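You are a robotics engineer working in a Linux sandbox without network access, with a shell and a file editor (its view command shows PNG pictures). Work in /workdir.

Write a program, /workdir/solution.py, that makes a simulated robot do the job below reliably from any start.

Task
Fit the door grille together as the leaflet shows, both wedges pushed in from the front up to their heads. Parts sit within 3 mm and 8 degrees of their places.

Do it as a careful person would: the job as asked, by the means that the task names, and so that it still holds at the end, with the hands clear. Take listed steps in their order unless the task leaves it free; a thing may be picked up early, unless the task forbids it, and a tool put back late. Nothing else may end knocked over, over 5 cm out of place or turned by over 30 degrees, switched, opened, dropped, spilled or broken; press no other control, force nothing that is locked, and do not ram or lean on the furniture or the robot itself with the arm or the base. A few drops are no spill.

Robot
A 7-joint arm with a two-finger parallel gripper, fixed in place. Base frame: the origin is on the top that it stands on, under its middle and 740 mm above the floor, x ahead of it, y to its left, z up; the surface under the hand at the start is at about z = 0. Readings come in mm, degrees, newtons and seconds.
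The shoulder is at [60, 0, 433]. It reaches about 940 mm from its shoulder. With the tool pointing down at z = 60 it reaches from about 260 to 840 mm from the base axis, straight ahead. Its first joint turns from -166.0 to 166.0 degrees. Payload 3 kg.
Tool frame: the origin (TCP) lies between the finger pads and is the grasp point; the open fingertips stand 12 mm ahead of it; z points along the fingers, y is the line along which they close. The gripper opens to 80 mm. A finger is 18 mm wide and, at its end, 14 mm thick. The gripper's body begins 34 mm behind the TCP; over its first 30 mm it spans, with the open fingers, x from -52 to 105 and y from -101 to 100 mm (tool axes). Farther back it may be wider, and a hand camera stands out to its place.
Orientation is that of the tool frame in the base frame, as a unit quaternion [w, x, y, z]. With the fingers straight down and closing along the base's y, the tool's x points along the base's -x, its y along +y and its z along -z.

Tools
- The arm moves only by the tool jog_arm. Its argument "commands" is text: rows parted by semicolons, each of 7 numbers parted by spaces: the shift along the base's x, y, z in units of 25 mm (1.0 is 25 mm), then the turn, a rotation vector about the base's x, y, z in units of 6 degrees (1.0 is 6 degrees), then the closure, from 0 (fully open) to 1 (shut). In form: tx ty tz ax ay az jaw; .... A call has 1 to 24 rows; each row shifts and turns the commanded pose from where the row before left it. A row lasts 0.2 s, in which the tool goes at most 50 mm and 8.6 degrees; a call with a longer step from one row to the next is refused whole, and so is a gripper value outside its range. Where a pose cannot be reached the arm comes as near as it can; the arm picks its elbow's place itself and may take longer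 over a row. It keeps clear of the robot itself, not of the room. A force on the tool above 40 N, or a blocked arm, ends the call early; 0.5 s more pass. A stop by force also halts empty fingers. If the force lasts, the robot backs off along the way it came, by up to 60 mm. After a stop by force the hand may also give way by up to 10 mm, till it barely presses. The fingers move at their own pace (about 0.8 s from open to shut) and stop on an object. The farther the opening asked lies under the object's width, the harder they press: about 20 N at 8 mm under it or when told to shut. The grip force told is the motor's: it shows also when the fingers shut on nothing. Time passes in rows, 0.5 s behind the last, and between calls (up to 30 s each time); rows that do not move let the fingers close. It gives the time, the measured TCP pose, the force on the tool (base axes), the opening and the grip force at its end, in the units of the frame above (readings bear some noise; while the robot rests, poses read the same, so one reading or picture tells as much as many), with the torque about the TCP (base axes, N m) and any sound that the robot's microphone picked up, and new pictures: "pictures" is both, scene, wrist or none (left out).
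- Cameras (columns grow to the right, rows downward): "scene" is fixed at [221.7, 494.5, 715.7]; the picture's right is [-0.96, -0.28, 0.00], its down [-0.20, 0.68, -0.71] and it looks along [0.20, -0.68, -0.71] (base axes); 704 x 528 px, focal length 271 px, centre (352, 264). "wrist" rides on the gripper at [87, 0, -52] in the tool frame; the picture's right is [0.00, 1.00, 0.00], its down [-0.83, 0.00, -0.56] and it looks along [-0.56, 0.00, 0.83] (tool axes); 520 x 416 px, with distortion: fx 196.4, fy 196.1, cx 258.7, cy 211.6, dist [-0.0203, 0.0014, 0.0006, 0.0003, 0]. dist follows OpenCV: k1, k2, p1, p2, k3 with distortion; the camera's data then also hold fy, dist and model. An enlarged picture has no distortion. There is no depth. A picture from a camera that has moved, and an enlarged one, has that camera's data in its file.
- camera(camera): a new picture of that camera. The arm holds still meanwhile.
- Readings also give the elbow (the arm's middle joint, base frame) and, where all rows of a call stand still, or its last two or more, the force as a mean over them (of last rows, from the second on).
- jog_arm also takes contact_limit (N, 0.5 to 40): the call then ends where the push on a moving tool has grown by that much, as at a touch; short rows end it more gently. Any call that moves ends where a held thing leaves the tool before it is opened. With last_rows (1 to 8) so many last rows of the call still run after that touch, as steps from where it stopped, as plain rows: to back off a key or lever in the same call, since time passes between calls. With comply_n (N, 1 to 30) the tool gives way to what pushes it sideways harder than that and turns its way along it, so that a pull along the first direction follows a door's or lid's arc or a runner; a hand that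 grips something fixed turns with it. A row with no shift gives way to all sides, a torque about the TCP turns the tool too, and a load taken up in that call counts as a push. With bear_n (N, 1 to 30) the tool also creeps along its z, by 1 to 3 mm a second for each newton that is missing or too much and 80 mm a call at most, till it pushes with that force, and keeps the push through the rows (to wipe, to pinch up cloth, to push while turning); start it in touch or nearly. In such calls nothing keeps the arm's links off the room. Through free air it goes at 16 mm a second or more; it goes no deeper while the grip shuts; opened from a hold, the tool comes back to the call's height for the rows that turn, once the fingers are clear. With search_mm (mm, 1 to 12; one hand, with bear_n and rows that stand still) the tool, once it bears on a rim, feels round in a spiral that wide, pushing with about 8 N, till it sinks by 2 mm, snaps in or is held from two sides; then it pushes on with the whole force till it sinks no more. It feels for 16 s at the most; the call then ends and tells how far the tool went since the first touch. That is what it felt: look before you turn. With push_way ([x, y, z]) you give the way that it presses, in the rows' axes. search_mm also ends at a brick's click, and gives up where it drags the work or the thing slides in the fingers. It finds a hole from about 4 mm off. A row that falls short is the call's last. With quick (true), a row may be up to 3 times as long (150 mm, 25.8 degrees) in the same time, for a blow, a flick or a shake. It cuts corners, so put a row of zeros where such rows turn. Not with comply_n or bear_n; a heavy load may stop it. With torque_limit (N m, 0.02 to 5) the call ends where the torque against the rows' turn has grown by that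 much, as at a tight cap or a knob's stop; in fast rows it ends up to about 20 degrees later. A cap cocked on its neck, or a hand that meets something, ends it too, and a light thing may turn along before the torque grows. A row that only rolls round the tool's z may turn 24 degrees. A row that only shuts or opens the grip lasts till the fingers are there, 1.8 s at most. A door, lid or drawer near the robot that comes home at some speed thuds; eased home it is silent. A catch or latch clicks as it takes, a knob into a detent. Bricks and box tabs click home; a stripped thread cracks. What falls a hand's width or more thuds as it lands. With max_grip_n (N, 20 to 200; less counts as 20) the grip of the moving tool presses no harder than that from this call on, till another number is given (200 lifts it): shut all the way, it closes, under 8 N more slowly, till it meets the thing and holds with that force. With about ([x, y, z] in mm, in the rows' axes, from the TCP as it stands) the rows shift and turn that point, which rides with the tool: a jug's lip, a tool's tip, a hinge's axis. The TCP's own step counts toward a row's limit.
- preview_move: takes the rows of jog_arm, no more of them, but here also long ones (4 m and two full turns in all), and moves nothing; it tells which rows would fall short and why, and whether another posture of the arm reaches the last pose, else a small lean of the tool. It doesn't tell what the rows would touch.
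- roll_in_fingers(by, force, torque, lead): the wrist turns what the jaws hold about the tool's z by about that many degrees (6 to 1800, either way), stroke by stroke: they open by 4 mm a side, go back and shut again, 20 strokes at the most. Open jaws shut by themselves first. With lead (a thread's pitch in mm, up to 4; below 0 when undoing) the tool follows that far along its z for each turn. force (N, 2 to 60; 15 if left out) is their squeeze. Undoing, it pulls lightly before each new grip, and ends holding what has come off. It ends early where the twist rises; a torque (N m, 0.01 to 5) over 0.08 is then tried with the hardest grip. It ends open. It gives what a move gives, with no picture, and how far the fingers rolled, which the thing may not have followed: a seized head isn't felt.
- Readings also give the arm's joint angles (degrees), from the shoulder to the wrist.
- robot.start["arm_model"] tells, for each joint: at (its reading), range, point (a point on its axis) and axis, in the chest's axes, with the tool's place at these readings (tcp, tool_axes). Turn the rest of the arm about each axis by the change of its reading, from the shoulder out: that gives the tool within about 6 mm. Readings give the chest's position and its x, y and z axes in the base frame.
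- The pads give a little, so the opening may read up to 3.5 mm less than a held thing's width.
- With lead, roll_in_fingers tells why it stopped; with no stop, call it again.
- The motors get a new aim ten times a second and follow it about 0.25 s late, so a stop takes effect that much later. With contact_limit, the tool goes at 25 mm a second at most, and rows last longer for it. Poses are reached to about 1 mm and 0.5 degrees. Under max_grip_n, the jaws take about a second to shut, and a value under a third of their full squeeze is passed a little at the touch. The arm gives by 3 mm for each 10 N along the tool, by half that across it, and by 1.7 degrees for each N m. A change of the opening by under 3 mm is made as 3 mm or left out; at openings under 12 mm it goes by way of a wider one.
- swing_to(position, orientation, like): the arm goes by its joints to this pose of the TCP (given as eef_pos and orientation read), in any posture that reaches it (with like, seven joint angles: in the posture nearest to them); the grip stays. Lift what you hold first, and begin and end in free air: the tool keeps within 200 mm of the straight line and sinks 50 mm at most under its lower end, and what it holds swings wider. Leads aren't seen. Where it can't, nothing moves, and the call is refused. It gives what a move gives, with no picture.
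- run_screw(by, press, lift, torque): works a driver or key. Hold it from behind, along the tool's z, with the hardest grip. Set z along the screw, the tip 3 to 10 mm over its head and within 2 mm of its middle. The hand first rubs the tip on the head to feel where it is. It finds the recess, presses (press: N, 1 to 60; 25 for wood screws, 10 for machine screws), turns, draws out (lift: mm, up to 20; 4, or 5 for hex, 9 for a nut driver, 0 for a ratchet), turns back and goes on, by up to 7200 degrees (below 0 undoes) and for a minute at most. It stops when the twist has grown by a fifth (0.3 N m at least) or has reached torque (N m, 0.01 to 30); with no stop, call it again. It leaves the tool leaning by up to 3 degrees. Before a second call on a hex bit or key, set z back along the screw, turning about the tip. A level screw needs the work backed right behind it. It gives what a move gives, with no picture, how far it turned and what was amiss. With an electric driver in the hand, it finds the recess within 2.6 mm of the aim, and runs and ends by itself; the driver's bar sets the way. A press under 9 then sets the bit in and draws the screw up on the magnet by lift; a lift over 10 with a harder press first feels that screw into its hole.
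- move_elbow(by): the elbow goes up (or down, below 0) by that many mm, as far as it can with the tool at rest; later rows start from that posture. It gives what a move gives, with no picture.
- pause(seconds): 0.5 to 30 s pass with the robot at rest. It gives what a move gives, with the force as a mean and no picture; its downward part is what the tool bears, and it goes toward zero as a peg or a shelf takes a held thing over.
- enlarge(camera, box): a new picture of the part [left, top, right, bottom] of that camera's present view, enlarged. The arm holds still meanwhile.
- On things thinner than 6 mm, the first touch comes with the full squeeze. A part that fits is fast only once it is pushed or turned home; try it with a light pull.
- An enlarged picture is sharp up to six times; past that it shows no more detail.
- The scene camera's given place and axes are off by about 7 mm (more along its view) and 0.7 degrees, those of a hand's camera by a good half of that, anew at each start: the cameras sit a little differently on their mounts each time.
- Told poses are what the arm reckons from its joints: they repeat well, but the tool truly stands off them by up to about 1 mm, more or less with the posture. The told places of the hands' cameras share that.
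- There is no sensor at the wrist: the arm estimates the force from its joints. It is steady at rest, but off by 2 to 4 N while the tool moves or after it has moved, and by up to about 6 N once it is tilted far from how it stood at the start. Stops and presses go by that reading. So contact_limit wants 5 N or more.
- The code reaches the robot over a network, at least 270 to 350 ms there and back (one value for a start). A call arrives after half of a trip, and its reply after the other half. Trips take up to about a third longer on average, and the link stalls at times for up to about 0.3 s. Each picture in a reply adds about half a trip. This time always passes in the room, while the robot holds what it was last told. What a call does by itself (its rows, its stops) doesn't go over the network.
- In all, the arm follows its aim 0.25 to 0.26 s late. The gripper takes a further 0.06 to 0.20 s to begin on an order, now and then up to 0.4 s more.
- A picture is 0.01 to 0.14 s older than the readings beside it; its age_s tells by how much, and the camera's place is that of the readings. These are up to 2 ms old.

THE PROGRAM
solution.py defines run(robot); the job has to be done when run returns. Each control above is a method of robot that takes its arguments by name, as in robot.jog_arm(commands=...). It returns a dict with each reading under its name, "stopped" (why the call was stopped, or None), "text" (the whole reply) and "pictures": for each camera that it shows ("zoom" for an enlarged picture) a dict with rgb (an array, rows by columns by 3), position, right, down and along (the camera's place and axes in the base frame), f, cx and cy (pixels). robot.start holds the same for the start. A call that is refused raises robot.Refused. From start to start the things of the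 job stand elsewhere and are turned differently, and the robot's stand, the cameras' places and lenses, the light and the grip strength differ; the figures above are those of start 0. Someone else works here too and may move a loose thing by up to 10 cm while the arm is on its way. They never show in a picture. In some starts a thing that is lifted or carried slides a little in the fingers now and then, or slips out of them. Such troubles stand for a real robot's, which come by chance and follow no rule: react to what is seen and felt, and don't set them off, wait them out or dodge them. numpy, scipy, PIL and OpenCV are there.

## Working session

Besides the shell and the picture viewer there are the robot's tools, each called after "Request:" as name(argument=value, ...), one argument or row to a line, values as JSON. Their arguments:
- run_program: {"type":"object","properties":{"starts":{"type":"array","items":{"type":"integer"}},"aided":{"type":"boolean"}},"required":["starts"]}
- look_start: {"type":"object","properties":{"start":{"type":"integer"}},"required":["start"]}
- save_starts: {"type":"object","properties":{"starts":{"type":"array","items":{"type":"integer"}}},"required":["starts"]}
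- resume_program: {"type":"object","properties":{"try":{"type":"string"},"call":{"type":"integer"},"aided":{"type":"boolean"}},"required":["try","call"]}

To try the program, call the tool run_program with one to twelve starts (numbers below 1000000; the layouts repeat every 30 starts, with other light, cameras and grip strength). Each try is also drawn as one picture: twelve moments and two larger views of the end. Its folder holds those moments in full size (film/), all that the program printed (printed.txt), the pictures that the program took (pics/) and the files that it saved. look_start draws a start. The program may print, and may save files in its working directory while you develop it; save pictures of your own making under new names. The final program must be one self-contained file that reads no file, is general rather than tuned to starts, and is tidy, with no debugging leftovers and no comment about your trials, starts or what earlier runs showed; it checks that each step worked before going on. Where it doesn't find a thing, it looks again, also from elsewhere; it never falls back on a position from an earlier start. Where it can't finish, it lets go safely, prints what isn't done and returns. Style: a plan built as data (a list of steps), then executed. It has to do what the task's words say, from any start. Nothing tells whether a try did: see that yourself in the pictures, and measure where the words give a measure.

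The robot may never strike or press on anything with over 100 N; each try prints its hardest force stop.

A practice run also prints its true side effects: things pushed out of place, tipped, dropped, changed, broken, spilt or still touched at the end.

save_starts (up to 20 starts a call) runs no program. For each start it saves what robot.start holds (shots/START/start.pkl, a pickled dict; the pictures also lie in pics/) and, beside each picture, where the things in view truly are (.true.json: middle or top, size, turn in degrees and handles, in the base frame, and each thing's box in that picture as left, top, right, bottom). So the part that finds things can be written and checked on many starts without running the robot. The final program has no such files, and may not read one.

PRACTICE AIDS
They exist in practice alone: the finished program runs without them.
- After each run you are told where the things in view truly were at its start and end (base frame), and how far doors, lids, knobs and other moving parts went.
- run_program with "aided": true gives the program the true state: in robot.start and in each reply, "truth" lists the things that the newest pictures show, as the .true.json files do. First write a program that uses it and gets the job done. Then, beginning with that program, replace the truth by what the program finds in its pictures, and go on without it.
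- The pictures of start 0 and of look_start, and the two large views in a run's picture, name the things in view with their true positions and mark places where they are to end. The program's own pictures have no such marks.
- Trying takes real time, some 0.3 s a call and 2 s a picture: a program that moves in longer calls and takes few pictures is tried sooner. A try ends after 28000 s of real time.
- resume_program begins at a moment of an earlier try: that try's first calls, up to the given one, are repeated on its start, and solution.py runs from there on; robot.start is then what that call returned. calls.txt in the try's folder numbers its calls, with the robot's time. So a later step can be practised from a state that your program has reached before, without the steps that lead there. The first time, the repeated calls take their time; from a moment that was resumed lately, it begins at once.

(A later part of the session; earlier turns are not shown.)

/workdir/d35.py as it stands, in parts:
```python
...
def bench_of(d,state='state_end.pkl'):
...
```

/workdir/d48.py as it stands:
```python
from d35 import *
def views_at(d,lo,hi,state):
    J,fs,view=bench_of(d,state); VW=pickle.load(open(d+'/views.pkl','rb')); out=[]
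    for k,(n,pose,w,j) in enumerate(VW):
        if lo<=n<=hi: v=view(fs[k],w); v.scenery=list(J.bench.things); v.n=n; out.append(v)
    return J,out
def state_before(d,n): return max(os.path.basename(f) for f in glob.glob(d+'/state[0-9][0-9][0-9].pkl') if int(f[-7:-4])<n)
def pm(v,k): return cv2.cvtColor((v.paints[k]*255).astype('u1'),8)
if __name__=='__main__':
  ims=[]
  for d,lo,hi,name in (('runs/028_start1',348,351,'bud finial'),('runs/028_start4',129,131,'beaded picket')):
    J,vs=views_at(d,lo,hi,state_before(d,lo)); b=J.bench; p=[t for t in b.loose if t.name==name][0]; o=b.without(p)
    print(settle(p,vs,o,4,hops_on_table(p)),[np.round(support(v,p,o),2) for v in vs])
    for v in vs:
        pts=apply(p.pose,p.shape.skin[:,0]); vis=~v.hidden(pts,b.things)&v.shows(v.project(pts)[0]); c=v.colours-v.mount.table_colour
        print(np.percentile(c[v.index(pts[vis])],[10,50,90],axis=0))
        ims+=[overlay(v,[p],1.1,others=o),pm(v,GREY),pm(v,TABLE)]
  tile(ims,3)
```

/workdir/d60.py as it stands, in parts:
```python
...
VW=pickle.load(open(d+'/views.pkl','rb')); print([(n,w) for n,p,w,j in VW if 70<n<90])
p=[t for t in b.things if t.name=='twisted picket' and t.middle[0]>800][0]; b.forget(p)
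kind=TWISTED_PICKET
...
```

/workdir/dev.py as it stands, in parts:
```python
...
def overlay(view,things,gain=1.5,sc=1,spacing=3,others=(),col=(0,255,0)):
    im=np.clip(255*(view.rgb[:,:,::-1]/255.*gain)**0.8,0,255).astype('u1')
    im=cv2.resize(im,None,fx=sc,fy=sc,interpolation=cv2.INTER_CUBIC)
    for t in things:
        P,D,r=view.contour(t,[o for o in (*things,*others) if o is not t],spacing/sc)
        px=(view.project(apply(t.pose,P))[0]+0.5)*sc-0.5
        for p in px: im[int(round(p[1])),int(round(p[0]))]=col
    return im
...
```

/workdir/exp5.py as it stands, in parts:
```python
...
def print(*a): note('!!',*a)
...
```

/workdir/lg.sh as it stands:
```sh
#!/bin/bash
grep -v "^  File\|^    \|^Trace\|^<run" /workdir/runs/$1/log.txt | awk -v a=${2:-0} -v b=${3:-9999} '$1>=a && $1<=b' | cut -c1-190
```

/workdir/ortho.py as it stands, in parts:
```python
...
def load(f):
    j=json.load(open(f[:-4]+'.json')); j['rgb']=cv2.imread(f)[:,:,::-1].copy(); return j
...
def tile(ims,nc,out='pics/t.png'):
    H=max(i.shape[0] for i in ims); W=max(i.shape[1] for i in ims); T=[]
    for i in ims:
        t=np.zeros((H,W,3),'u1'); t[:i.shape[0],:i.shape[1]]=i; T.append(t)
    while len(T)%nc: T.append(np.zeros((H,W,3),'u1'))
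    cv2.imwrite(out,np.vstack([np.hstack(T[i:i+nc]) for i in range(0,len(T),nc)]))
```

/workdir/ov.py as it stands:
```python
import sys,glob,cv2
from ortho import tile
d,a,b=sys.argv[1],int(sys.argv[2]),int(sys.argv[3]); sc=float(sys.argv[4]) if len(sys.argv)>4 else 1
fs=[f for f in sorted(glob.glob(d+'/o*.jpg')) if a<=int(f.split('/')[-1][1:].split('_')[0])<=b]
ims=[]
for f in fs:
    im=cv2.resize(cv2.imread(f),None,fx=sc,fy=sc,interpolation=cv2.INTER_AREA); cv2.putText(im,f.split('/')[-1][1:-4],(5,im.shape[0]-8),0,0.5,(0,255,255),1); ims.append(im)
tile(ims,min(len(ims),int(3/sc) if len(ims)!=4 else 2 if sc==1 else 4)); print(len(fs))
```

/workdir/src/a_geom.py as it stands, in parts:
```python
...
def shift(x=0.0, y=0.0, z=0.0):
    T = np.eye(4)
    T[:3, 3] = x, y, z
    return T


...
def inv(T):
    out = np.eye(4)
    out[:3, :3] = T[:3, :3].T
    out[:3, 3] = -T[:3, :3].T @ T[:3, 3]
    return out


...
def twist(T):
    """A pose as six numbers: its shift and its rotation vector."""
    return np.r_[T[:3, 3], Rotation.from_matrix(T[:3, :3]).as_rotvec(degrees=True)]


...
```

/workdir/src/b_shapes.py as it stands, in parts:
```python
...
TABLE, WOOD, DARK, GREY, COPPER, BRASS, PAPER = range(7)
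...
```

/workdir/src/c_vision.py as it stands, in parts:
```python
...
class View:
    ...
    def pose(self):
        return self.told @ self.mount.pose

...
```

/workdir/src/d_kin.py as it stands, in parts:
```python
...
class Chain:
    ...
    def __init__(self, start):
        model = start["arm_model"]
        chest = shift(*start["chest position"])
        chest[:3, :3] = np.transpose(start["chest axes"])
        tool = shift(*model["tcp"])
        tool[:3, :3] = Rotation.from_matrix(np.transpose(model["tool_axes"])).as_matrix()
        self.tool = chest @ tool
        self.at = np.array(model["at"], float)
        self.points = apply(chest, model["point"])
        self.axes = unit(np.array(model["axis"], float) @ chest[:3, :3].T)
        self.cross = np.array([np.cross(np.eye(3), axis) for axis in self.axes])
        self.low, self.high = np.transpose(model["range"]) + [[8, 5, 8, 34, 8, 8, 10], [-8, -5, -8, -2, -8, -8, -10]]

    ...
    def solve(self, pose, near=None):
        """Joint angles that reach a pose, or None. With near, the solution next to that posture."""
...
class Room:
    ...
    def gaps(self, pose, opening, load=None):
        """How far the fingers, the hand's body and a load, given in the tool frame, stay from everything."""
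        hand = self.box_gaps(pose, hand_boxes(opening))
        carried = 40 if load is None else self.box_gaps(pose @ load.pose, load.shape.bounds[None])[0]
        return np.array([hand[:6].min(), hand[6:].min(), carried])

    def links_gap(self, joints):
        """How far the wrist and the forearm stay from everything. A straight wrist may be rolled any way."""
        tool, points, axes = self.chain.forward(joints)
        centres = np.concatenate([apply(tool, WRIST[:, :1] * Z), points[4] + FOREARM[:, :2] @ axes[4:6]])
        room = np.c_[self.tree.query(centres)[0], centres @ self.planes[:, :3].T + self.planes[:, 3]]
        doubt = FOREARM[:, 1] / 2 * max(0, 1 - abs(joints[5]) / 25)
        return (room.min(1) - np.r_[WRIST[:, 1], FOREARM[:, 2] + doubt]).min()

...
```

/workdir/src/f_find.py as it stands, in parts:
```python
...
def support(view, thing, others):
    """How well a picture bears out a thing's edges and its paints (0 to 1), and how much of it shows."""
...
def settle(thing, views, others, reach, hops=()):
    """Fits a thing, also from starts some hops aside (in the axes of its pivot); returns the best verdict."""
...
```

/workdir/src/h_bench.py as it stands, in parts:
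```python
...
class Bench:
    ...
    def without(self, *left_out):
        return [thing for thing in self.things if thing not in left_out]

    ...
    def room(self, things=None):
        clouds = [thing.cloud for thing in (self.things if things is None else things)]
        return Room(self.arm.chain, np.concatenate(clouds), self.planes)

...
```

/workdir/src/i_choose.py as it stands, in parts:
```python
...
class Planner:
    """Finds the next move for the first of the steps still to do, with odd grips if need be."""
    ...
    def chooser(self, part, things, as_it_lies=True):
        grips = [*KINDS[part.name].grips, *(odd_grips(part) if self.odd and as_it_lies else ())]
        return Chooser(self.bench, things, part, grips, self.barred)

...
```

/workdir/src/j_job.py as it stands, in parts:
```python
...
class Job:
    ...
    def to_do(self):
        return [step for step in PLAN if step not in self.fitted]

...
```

View /workdir/runs/033_start13/film.png

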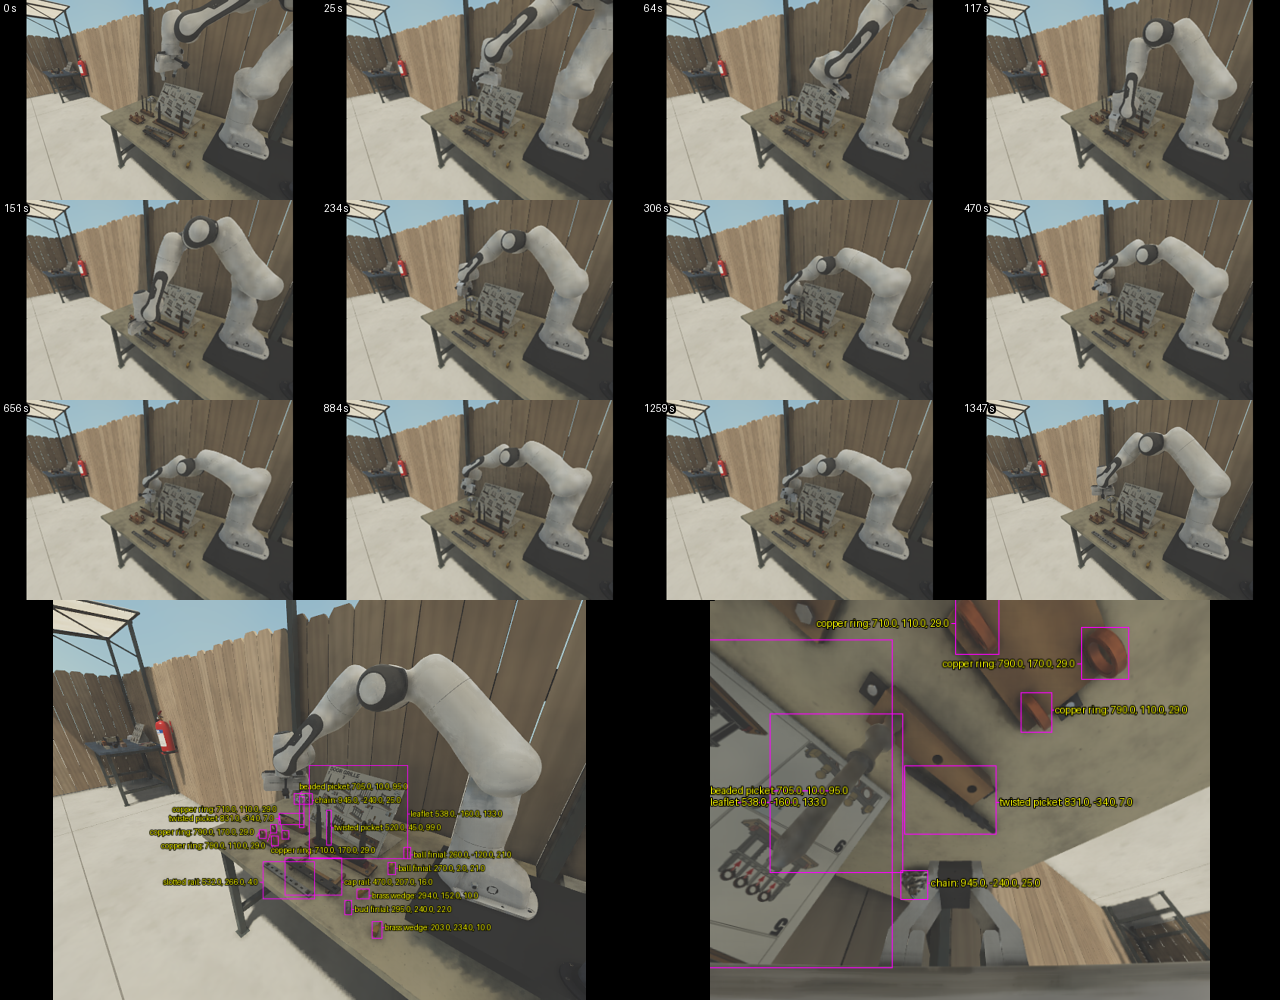

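```bash
cd /workdir && export OMP_NUM_THREADS=1 OPENBLAS_NUM_THREADS=1 && cat > d61.py <<'EOF'
from d48 import *
d='runs/033_start13'; J,fs,view=bench_of(d,'state107.pkl'); b=J.bench; L=inv(b.base)
p=[t for t in b.loose if t.name=='twisted picket'][0]; ch=b.arm.chain; print(ch.low,ch.high); print(J.arm.robot.start['arm_model']['range'])
P=Planner(b,J.to_do(),[],True)
ch.low[3]-=25
for dx,dy in ((-50,12),(-80,30),(-80,60)):
    q=replace(p,pose=b.base@shift(dx,dy,1.1)@L@p.pose); c=P.chooser(q,b.without(p)); print(dx,dy)
    for g in c.grips:
        tool=q.pose@g.pose
        if tool[2,2]>-0.5: continue
        gp=c.room.gaps(tool,g.opening); j=b.arm.chain.solve(tool)
        if gp.min()>0.5: print((L@tool)[:3,3],(L@tool)[:3,2],(L@tool)[0,0].round(),gp[:2],None if j is None else (j.round(),round(c.room.links_gap(j))),bool(g.landing))
EOF
python d61.py
```

```text
[-156.  -94. -156.   40. -156.  -25. -199.] [156.  94. 156. 172. 156. 171. 109.]
[[-164.0, 164.0], [-99.0, 99.0], [-164.0, 164.0], [6.0, 174.0], [-164.0, 164.0], [-33.0, 179.0], [-209.0, 119.0]]
-50 12
[-347.95   95.07   13.53] [-0. -0. -1.] -1.0 [ 1.53 15.39] (array([  -4.,   80.,    0.,   51.,    0.,   49., -182.]), -13) True
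[-347.95   95.07   13.53] [-0. -0. -1.] 1.0 [ 1.53 15.39] (array([-4., 80.,  0., 51.,  0., 49., -2.]), -13) True
[-314.46   94.19   17.27] [ 0.37 -0.01 -0.93] 1.0 [2.77 8.25] None True
[-314.46   94.19   17.27] [ 0.37 -0.01 -0.93] -1.0 [2.77 8.25] None True
[-347.95   95.07   17.53] [-0. -0. -1.] 1.0 [ 5.53 19.39] (array([-4., 79.,  0., 52.,  0., 49., -2.]), -10) True
[-347.95   95.07   17.53] [-0. -0. -1.] -1.0 [ 5.53 19.39] (array([  -4.,   79.,    0.,   52.,    0.,   49., -182.]), -10) True
[-349.26   95.11   17.27] [ 0.37 -0.01 -0.93] -1.0 [ 2.77 11.48] None True
[-349.26   95.11   17.27] [ 0.37 -0.01 -0.93] 1.0 [ 2.77 14.79] None True
[-350.01   95.13   16.86] [ 0.59 -0.02 -0.81] 1.0 [ 1.86 13.37] None True
-80 30
[-343.15  112.14   13.53] [-0. -0. -1.] 1.0 [ 1.53 15.39] (array([-5., 79.,  0., 53., -0., 48., -4.]), -12) True
[-343.15  112.14   13.53] [-0. -0. -1.] -1.0 [ 1.53 15.39] (array([  -5.,   78.,    0.,   53.,   -0.,   48., -184.]), -12) True
[-377.95  113.07   13.53] [-0. -0. -1.] 1.0 [ 1.53 15.39] None True
[-377.95  113.07   13.53] [-0. -0. -1.] -1.0 [ 1.53 15.39] None True
[-344.46  112.19   17.27] [ 0.37 -0.01 -0.93] 1.0 [ 2.77 13.16] None True
[-344.46  112.19   17.27] [ 0.37 -0.01 -0.93] -1.0 [ 2.77 11.48] None True
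[-343.15  112.08   17.53] [-0. -0. -1.] -1.0 [ 5.53 19.39] (array([  -5.,   78.,    0.,   54.,    0.,   48., -184.]), -9) True
[-343.15  112.08   17.53] [-0. -0. -1.] 1.0 [ 5.53 19.39] (array([-5., 78.,  0., 54., -0., 48., -4.]), -9) True
[-377.95  113.07   17.53] [-0. -0. -1.] -1.0 [ 5.53 19.39] None True
[-377.95  113.07   17.53] [-0. -0. -1.] 1.0 [ 5.53 19.39] None True
[-379.26  113.11   17.27] [ 0.37 -0.01 -0.93] 1.0 [ 2.77 26.2 ] None True
[-379.26  113.11   17.27] [ 0.37 -0.01 -0.93] -1.0 [ 2.77 11.48] None True
[-380.01  113.13   16.86] [ 0.59 -0.02 -0.81] 1.0 [ 1.86 23.73] None True
-80 60
[-343.15  142.14   13.53] [-0. -0. -1.] -1.0 [1.53 4.91] (array([  -7.,   80.,    0.,   51.,    0.,   49., -186.]), -10) True
[-377.95  143.07   13.53] [-0. -0. -1.] -1.0 [ 1.53 15.45] None True
[-377.95  143.07   13.53] [-0. -0. -1.] 1.0 [1.53 2.51] None True
[-344.46  142.19   17.27] [ 0.37 -0.01 -0.93] -1.0 [ 2.77 11.48] None True
[-344.46  142.19   17.27] [ 0.37 -0.01 -0.93] 1.0 [ 2.77 13.46] None True
[-343.15  142.08   17.53] [-0. -0. -1.] -1.0 [5.53 4.93] (array([  -7.,   79.,    0.,   52.,    0.,   49., -186.]), -7) True
[-343.15  142.08   17.53] [-0. -0. -1.] 1.0 [5.53 2.36] (array([-7., 79.,  0., 52.,  0., 49., -6.]), -7) True
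[-377.95  143.07   17.53] [-0. -0. -1.] -1.0 [ 5.53 19.45] None True
[-377.95  143.07   17.53] [-0. -0. -1.] 1.0 [5.53 4.86] None True
[-379.26  143.11   17.27] [ 0.37 -0.01 -0.93] 1.0 [ 2.77 23.28] None True
[-379.26  143.11   17.27] [ 0.37 -0.01 -0.93] -1.0 [ 2.77 11.48] None True
[-380.01  143.13   16.86] [ 0.59 -0.02 -0.81] 1.0 [ 1.86 23.73] None True
```

```bash
cd /workdir && ./lg.sh 033_start18 194 222 | cut -c1-150; ./lg.sh 033_start19 440 515 | cut -c1-170;  ./lg.sh 033_start19 685 700 | cut -c1-170; python - <<'EOF'
import json,numpy as np
for s in range(20):
    T=json.load(open(f'/workdir/shots/{s}/pics/000_scene.true.json'))['things']
    b=[t for t in T if t['name']=='beaded picket'][0]; a=np.radians(b['yaw']); R=np.array([[np.cos(a),-np.sin(a)],[np.sin(a),np.cos(a)]])
    F=np.array(b['centre'][:2])+R@[235,-35]; u=F/np.linalg.norm(F)
    P=np.array([t['centre'][:2] for t in T if t['name'].split()[-1] in('finial','wedge','rail','ring','picket')])
    lf=[(R.T@(np.array(t['centre'][:2])-F)).round() for t in T if t['name']=='leaflet']
    print(s,round((P@u).min()),round(np.linalg.norm(P-F,axis=1).max()),round(np.linalg.norm(F)),lf,end=' | ')
EOF
```

```text
196 482s  look_over beaded picket [0.1 0.2 0.4] 0.62 TRUE [-0.5 -0.2 0] tilt 0/0
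196 482s STEP slotted rail cpu 158
196 482s TAKE slotted rail [403 -302 4.0] cost 3.0 tilt 10 
201 491s  confirm slotted rail True 0.43 [-49 0.6 -0.4 0 -0.5 0] TRUE [-36 36 0.3] tilt 0/0
201 491s !! slotted rail: it is no longer where it was
201 491s STEP slotted rail cpu 160
201 491s TAKE slotted rail [438 -337 4.0] cost 3.1 tilt 10 
204 495s  confirm slotted rail False 0.08 [-25 0.3 -0.2 0 -0.4 0] TRUE [-53 53 0.5] tilt 0/0
208 504s  find ['slotte'] slotte [-28 -225 3.7] TRUE [-0.3 1.0 0.3] tilt 0/0
208 504s  examine slotted rail 0.73 [-28 -225 3.7] TRUE [-0.3 1.0 0.3] tilt 0/0
208 504s !! slotted rail: it is no longer where it was
208 504s STEP slotted rail cpu 171
208 504s TAKE slotted rail [402 -302 4.0] cost 3.1 tilt 10 
211 515s  confirm slotted rail True 0.46 [-50 0.2 -0.1 0 -0.3 -0.1] TRUE [-36 36 0.4] tilt 0/0
211 515s !! slotted rail: it is no longer where it was
211 515s STEP slotted rail cpu 172
211 515s TAKE slotted rail [438 -337 4.0] cost 3.1 tilt 10 
214 519s  confirm slotted rail True 0.81 [50 0.2 0.1 0 -0.1 0] TRUE [0 1.0 0] tilt 0/0
214 519s !! slotted rail: it is no longer where it was
214 519s STEP slotted rail cpu 174
214 519s TAKE slotted rail [402 -302 4.0] cost 3.0 tilt 0 
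217 524s  confirm slotted rail True 0.70 [0.1 -0.2 0 0 0.2 0] TRUE [0 0.8 0.1] tilt 0/0
222 534s  width 23.9
441 1019s  width 28.0
447 1026s  sight 0.75 free 0.78 [-0.4 -0.5 0.4] hand [-0.8 0.1 0 0.6] base [0 0 0] TRUE [0.6 -0.1 -1.2] tilt 0/0
451 1031s  sight 0.74 free 0.76 [0.2 -0.5 -0.2] hand [-0.8 0.1 -0.1 0.8] base [0 0 0] TRUE [0.9 0 -1.3] tilt 0/0
453 1036s   stop: row 9: the force on the tool changed by as much a [-1.0 1.0 -1.4]
456 1038s  sight 0.76 free 0.75 [0.3 -0.4 0.2] hand [-0.9 0.1 -0.1 1.1] base [0 0 0] TRUE [1.1 0.3 -1.4] tilt 0/0
457 1042s   stop: row 8: the force on the tool changed by as much a [-0.9 1.2 -1.0]
460 1043s  sight 0.74 free 0.75 [0.3 -0.3 0] hand [-0.8 0.1 -0.1 1.2] base [0 0 0] TRUE [0.4 -0.5 -1.1] tilt 1/0
461 1048s   stop: row 7: the force on the tool changed by as much a [-0.6 -1.4 -2.3]
464 1049s  sight 0.73 free 0.75 [0.3 -0.4 0] hand [-0.7 0.1 -0.1 1.5] base [0 0 0] TRUE [1.0 -0.3 -0.9] tilt 1/0
465 1054s   stop: row 11: the force on the tool changed by as much  [0.4 3.6 -1.8]
468 1056s  sight 0.45 free 0.44 [-0.1 0 1.6] hand [-1.0 0.1 -0.1 2.6] base [0 0 0] TRUE [1.4 -0.7 -1.0] tilt 4/0
469 1061s   stop: row 8: the force on the tool changed by as much a [0.5 3.2 -2.1]
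472 1062s  sight 0.73 free 0.76 [0.6 -0.5 0.4] hand [-0.8 0.1 -0.1 3.1] base [0 0 0] TRUE [1.4 -0.8 -0.8] tilt 0/0
473 1066s   stop: row 6: the force on the tool changed by as much a [-0.8 1.2 -0.4]
476 1067s  sight 0.74 free 0.74 [0.3 -0.4 -0.8] hand [-0.8 0.1 -0.2 2.5] base [0 0 0] TRUE [0.7 -0.2 -1.2] tilt 1/0
477 1072s   stop: row 8: the force on the tool changed by as much a [-2.8 2.0 -3.1]
480 1073s  sight 0.74 free 0.73 [0.6 -0.5 -0.1] hand [-0.8 0.1 -0.2 2.5] base [0 0 0] TRUE [1.1 -0.4 -0.8] tilt 1/0
481 1078s   stop: row 10: the force on the tool changed by as much  [1.6 3.9 -1.6]
484 1080s  sight 0.74 free 0.76 [0.2 -0.3 -0.4] hand [-0.7 0.1 -0.2 2.2] base [0 0 0] TRUE [0.8 0.3 -1.2] tilt 1/0
485 1084s   stop: row 9: the force on the tool changed by as much a [-3.1 -1.1 -1.0]
488 1086s  sight 0.75 free 0.77 [0.2 -0.3 0.2] hand [-0.8 0.1 -0.2 2.5] base [0 0 0] TRUE [0.3 0 -0.3] tilt 0/0
489 1091s   stop: row 12: the force on the tool changed by as much  [2.3 -1.2 -2.5]
492 1092s  sight 0.76 free 0.76 [0.5 -0.4 1.8] hand [-0.3 0 -0.6 4.3] base [0 0 0] TRUE [0.2 0.1 -0.6] tilt 2/1
492 1092s  pressed [2.3 1.2 37 -0.2 -1.6 -0.1] F [-0.8 0.6 -3.2]
492 1092s !! cap rail: it did not go into its seat
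492 1092s STEP cap rail cpu 302
498 1103s  sight 0.71 free 0.71 [0.2 -0.1 0.1] hand [-0.2 -0.1 -0.7 4.4] TRUE [0.2 -0.1 -0.7] tilt 0/0
503 1112s  confirm cap rail True 0.73 [-0.6 0 0 0 -0.1 0.1] TRUE [0.3 0.2 0] tilt 0/0
504 1116s TAKE cap rail [338 -328 16] cost 0.0 tilt 0 
507 1117s  confirm cap rail True 0.68 [0.3 0 0 0 0.1 0] TRUE [0.5 0 0] tilt 0/0
512 1128s  width 28.0
689 1497s  confirm bud finial True 0.71 [0.4 0.1 0 0 0 0] TRUE [1.0 0.1 0] tilt 0/0
694 1506s  width 18.2
694 1506s !! bud finial: there is no free way
694 1506s STEP bud finial cpu 388
697 1518s   stop: row 4: the force on the tool changed by as much a [-1.3 1.2 3.2]
0 204 347 472 [array([-100.,  287.])] | 1 227 347 472 [array([ 26., 305.])] | 2 221 347 495 [array([-69., 268.])] | 3 240 347 472 [array([-58., 287.])] | 4 167 347 495 [] | 5 146 369 495 [] | 6 226 347 472 [] | 7 176 347 472 [array([-115.,  231.])] | 8 258 347 495 [] | 9 224 347 473 [array([111., 275.])] | 10 254 347 472 [array([-73., 291.])] | 11 178 346 495 [array([ 29., 282.])] | 12 207 347 420 [array([115., 260.])] | 13 224 347 472 [] | 14 222 347 473 [] | 15 223 347 472 [] | 16 211 346 495 [] | 17 222 346 495 [] | 18 156 346 495 [array([ 46., 258.])] | 19 150 365 495 [array([ 67., 293.])] | 
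```

```bash
cd /workdir && ./lg.sh 033_start19 425 441 | cut -c1-170; ./lg.sh 033_start19 512 530 | cut -c1-170; ./lg.sh 033_start19 680 712 | cut -c1-170; python ov.py runs/033_start19 451 460 1
```

```text
427 991s  look_over fourth ring [0 1.3 1.3] 0.35 TRUE [1.5 1.7 0.3] tilt 0/0
431 998s  look_over slotted rail [-0.6 0.9 0.2] 0.56 TRUE [0.7 1.8 0.5] tilt 0/0
431 998s  look_over first ring [0.1 -0.8 0.4] 0.56 TRUE [0.9 1.0 0.3] tilt 0/0
431 998s  look_over second ring [0 -1.0 0.3] 0.57 TRUE [1.4 1.2 0.3] tilt 0/0
431 998s  look_over third ring [-0.4 0.6 0.4] 0.62 TRUE [1.0 1.5 0.3] tilt 0/0
431 998s  look_over fourth ring [0.2 0.4 -0.5] 0.50 TRUE [1.5 1.7 0.3] tilt 0/0
431 998s STEP cap rail cpu 288
431 998s TAKE cap rail [337 -328 16] cost 0.0 tilt 0 
436 1008s  confirm cap rail True 0.70 [-0.1 -0.3 0 0 0.1 0] TRUE [-0.3 0.7 0] tilt 0/0
441 1019s  width 28.0
512 1128s  width 28.0
518 1134s  sight 0.69 free 0.78 [-0.7 0.1 0.2] hand [-0.1 -0.1 0 0.3] base [0 0 0] TRUE [0.3 1.2 0] tilt 0/0
522 1139s  sight 0.64 free 0.75 [-0.7 0.2 0] hand [0 -0.1 0 0.3] base [0 0 0] TRUE [0.1 0.4 0] tilt 0/0
524 1147s   stop: row 20: the force on the tool changed by as much  [-0.7 1.1 -1.8]
524 1147s  pressed [-0.4 -1.1 4.0 -0.2 -0.2 0] F [-0.7 1.1 -1.8]
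528 1150s  look_over cap rail [0.7 -0.7 -0.8] 0.32 TRUE [0.7 1.9 -0.3] tilt 0/0
528 1150s STEP left wedge cpu 308
528 1150s TAKE brass wedge [219 -221 9.0] cost 2.5 tilt 15 
681 1480s   stop: row 14: the force on the tool changed by as much  [-2.4 0.4 0.7]
681 1480s  pressed [0.6 -0.7 0.2 0.2 -0.1 -0.1] F [-2.4 0.4 0.7]
684 1483s  look_over right ball fin [0.1 -0.1 0.2] 0.60 TRUE [0.1 -0.2 -0.4] tilt 0/0
684 1483s STEP bud finial cpu 384
684 1483s TAKE bud finial [184 -329 22] cost 7.5 tilt 12 
689 1497s  confirm bud finial True 0.71 [0.4 0.1 0 0 0 0] TRUE [1.0 0.1 0] tilt 0/0
694 1506s  width 18.2
694 1506s !! bud finial: there is no free way
694 1506s STEP bud finial cpu 388
697 1518s   stop: row 4: the force on the tool changed by as much a [-1.3 1.2 3.2]
704 1530s  find ['bud fi'] bud fi [107 -53 22] TRUE [0.3 0.1 0] tilt 0/0
710 1551s  find ['bud fi'] bud fi [107 -53 22] TRUE [0.2 0.1 0] tilt 0/0
710 1551s  examine bud finial 0.64 [107 -53 22] TRUE [0.2 0.1 0] tilt 0/0
710 1551s TAKE bud finial [184 -329 22] cost 12.7 tilt 12 
6
```

View /workdir/pics/t.png

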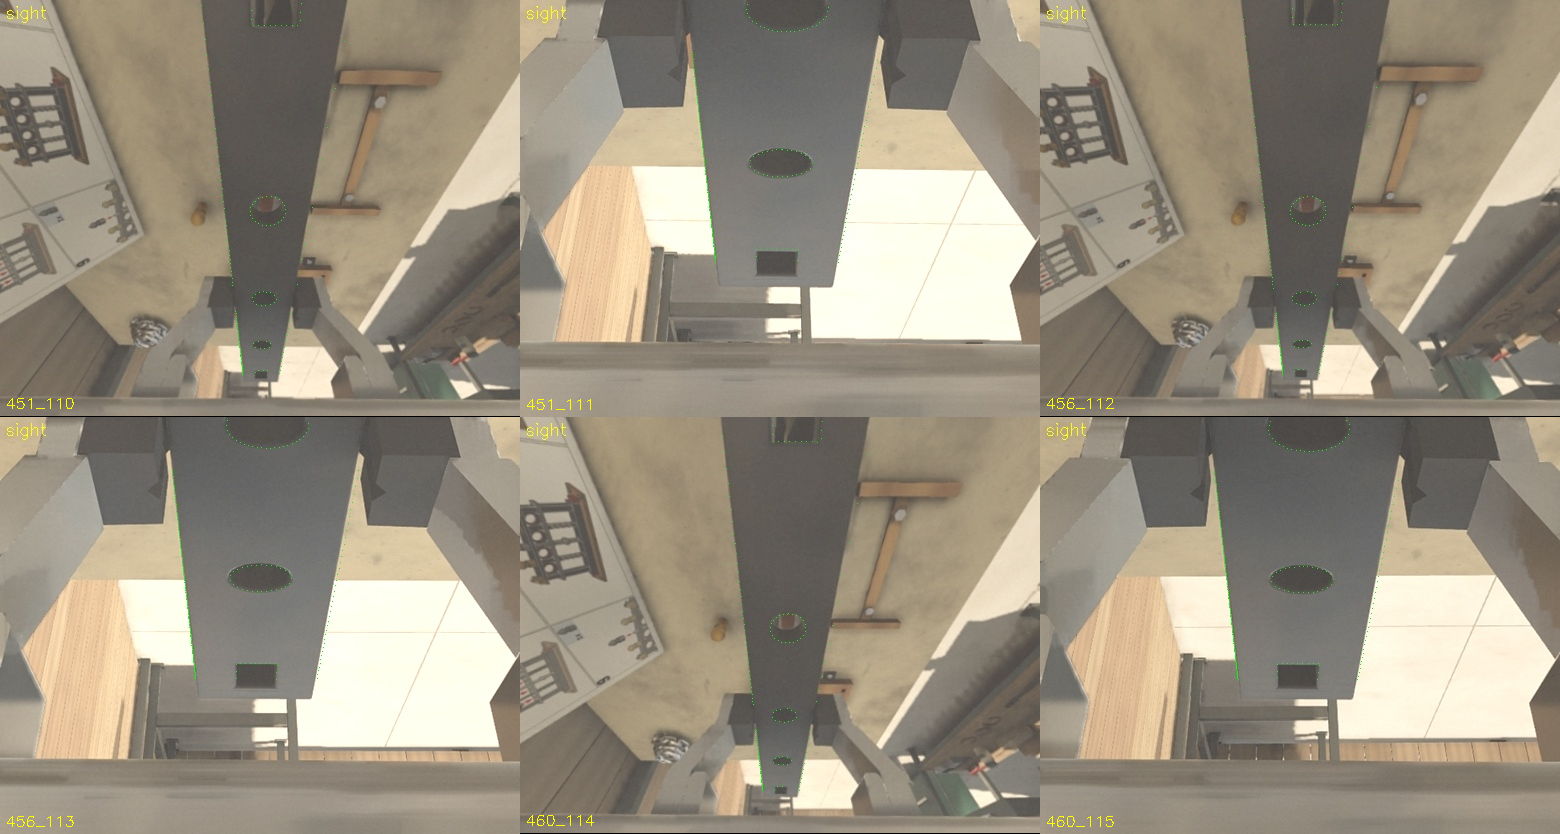

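```bash
cd /workdir && export OMP_NUM_THREADS=1 OPENBLAS_NUM_THREADS=1 && cat > d62.py <<'EOF'
from d48 import *
d='runs/033_start18'; J,vs=views_at(d,199,201,'state196.pkl'); b=J.bench
p=[t for t in b.loose if t.name=='slotted rail'][0]; o=b.without(p); ims=[]
for dx in (0,-25,-50):
    t=replace(p,pose=p.pose@shift(dx)); print(dx,settle(t,vs,o,4),twist(inv(p.pose)@t.pose),[np.round(support(v,t,o),2) for v in vs])
    if dx==0: ims+=[overlay(v,[t],1.1,others=o) for v in vs]+[pm(v,GREY) for v in vs]
tile(ims,2)
EOF
python d62.py
```

```text
0 0.0 [ 0.56  0.59 -0.06  0.02 -0.42 -0.03] [array([0.83, 0.81, 0.15]), array([0.91, 0.86, 0.17])]
-25 0.38706876728410194 [-23.47   0.61   0.01  -0.    -0.23  -0.01] [array([0.43, 0.9 , 0.06]), array([0.48, 0.8 , 0.32])]
-50 0.4066881793565386 [-48.34   0.62   0.02  -0.    -0.    -0.02] [array([0.33, 0.95, 0.  ]), array([0.55, 0.74, 0.47])]
```

View /workdir/pics/t.png

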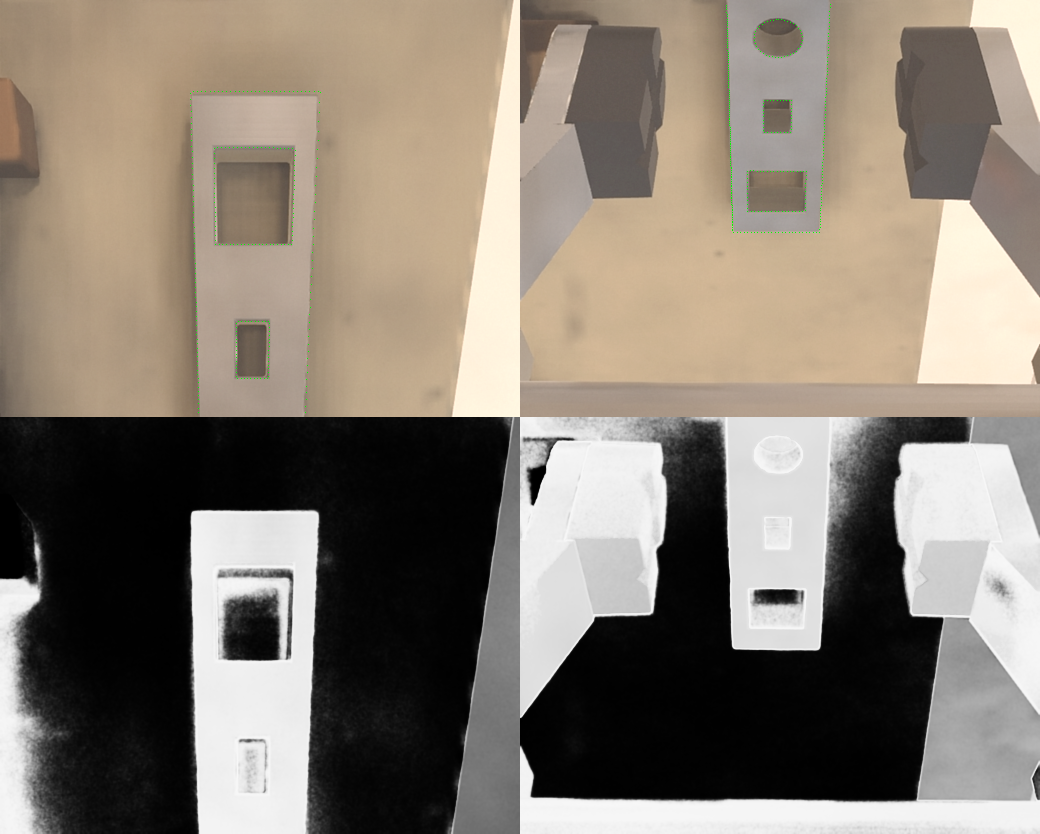

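```bash
cd /workdir && cp -r src src_bak9 && cat src/a_geom.py | sed -n 1,178p
```

```text
import math
from collections import Counter, namedtuple
from contextlib import suppress
from copy import copy
from dataclasses import dataclass, field, replace
from functools import cache, cached_property
from itertools import cycle, islice, pairwise, product, zip_longest

import cv2
import numpy as np
from scipy import ndimage
from scipy.spatial import ConvexHull, cKDTree
from scipy.spatial.transform import Rotation

# ---------------------------------------------------------------------------
# Rigid poses: 4 x 4 matrices, millimetres and degrees
# ---------------------------------------------------------------------------

X, Y, Z = np.eye(3)


def shift(x=0.0, y=0.0, z=0.0):
    T = np.eye(4)
    T[:3, 3] = x, y, z
    return T


def turn(axis, degrees=1.0):
    T = np.eye(4)
    T[:3, :3] = Rotation.from_rotvec(np.asarray(axis, float) * degrees, degrees=True).as_matrix()
    return T


def inv(T):
    out = np.eye(4)
    out[:3, :3] = T[:3, :3].T
    out[:3, 3] = -T[:3, :3].T @ T[:3, 3]
    return out


def apply(T, points):
    return np.asarray(points, float) @ T[:3, :3].T + T[:3, 3]


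def both_ways(*values):
    return [sign * value for value in values for sign in (1, -1)]


def unit(v):
    return v / np.maximum(np.linalg.norm(v, axis=-1, keepdims=True), 1e-9)


def twist(T):
    """A pose as six numbers: its shift and its rotation vector."""
    return np.r_[T[:3, 3], Rotation.from_matrix(T[:3, :3]).as_rotvec(degrees=True)]


def untwist(six):
    return shift(*six[:3]) @ turn(six[3:])


def yaw_of(T):
    return math.degrees(math.atan2(T[1, 0], T[0, 0]))


def way_between(a, b):
    """The shift and the rotation vector, in the base's axes, that take pose a to pose b."""
    return np.r_[(b - a)[:3, 3], Rotation.from_matrix(b[:3, :3] @ a[:3, :3].T).as_rotvec(degrees=True)]


def apart(a, b):
    """How many millimetres and degrees lie between two poses."""
    return np.linalg.norm(way_between(a, b).reshape(2, 3), axis=1)


def angle(a, b):
    return math.degrees(math.acos(np.clip(unit(a) @ unit(b), -1, 1)))


# ---------------------------------------------------------------------------
# Shapes: edges to match with pictures, convex pieces that hide and block
# ---------------------------------------------------------------------------

def rect(sx, sy, z, x=0.0, y=0.0):
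    return [(x + i * sx / 2, y + j * sy / 2, z) for i, j in ((1, -1), (1, 1), (-1, 1), (-1, -1))]


def circle(d, z, x=0.0, y=0.0, n=24):
    a = np.arange(n) * 2 * np.pi / n
    return np.c_[x + d / 2 * np.cos(a), y + d / 2 * np.sin(a), np.full(n, z)]


Piece = namedtuple("Piece", "corners planes paint")


class Shape:
    """A rigid body, put together from lofted pieces and from outlines on their faces."""

    def __init__(self):
        self.edges = np.zeros((0, 4, 3))    # start, end and the normals of the two faces
        self.pieces = []                    # convex, each of one paint
        self.skin = np.zeros((0, 2, 3))     # point and normal
        self.paint = np.zeros(0, int)       # colour class of each skin point

    def _add_edges(self, *columns):
        edges = np.stack(np.broadcast_arrays(*columns), -2).reshape(-1, 4, 3)
        self.edges = np.concatenate([self.edges, edges])

    def loft(self, rings, paint, at=np.eye(4), edged=True):
        """Joins cross sections, each listed anticlockwise, from the bottom up."""
        rings = apply(at, np.array(rings, float))
        after = np.roll(rings, -1, 1)
        side = unit(np.cross(after[1:] - rings[:-1], rings[1:] - after[:-1]))
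        caps = [sign * unit(np.cross(rings[i], after[i]).sum(0)) for i, sign in ((0, -1), (-1, 1))]
        caps = [np.broadcast_to(c, rings[:1].shape) for c in caps]
        faces = np.concatenate([caps[0], side, caps[1]])
        if edged:
            self._add_edges(rings[:-1], rings[1:], np.roll(side, 1, 1), side)
            self._add_edges(rings, after, faces[:-1], faces[1:])
        for low, high in pairwise(rings):
            if abs((high - low).mean(0) @ caps[1][0, 0]) > 0.2:
                corners = np.concatenate([low, high])
                self.pieces.append(Piece(corners, np.unique(ConvexHull(corners).equations.round(4), axis=0), paint))
        middles = rings.mean(1, keepdims=True) + 0 * rings
        lower = np.concatenate([middles[:1], rings])
        upper = np.concatenate([rings, middles[-1:]])
        self._add_skin(lower, upper, faces, paint)
        return self

    def _add_skin(self, lower, upper, normals, paint):
        quads = np.stack([lower, np.roll(lower, -1, 1), upper, np.roll(upper, -1, 1)], 2).reshape(-1, 4, 3)
        area = np.linalg.norm(np.cross(quads[:, 3] - quads[:, 0], quads[:, 2] - quads[:, 1]), axis=1) / 2
        which = np.searchsorted(np.cumsum(area), np.arange(4, area.sum(), 8))
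        u, v = (0.1 + 0.8 * ((np.arange(len(which)) * k) % 1)[:, None] for k in (0.7549, 0.5698))
        q = quads[which]
        points = (q[:, 0] * (1 - u) + q[:, 1] * u) * (1 - v) + (q[:, 2] * (1 - u) + q[:, 3] * u) * v
        self.skin = np.concatenate([self.skin, np.stack([points, normals.reshape(-1, 3)[which]], 1)])
        self.paint = np.r_[self.paint, np.full(len(which), paint)]

    def box(self, sx, sy, z0, z1, paint, x=0.0, y=0.0, **how):
        return self.loft([rect(sx, sy, z0, x, y), rect(sx, sy, z1, x, y)], paint, **how)

    def turned(self, profile, paint, **how):
        """A body of revolution from its (diameter, height) profile."""
        return self.loft([circle(d, z) for d, z in profile], paint, **how)

    def outline(self, points, normal, at=np.eye(4)):
        """The rim of a hole in a flat face."""
        points, normal = apply(at, points), at[:3, :3] @ normal
        self._add_edges(points, np.roll(points, -1, 0), normal, normal * (1 + 1e-3))
        return self

    def contains(self, points):
        return np.any([(points @ planes[:, :3].T + planes[:, 3]).max(-1) < 0 for _, planes, _ in self.pieces], 0)

    @cached_property
    def corners(self):
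        return np.concatenate([piece.corners for piece in self.pieces])

    @cached_property
    def bounds(self):
        return np.array([self.corners.min(0), self.corners.max(0)])

    @cached_property
    def middle(self):
        return self.bounds.mean(0)

    @cached_property
    def spheres(self):
        """Middle and radius of a ball around each piece."""
        return np.array([(*c.mean(0), np.linalg.norm(c - c.mean(0), axis=1).max()) for c, *_ in self.pieces])

    @cached_property
    def cloud(self):
        """Points spread over the surface, with the outermost corners among them."""
        spacing = 5 if np.ptp(self.bounds, axis=0).max() < 350 else 12
        points = np.concatenate([self.corners[ConvexHull(self.corners).vertices], self.corners, self.skin[:, 0]])
        return points[np.unique(np.round(points / spacing), axis=0, return_index=True)[1]]
```

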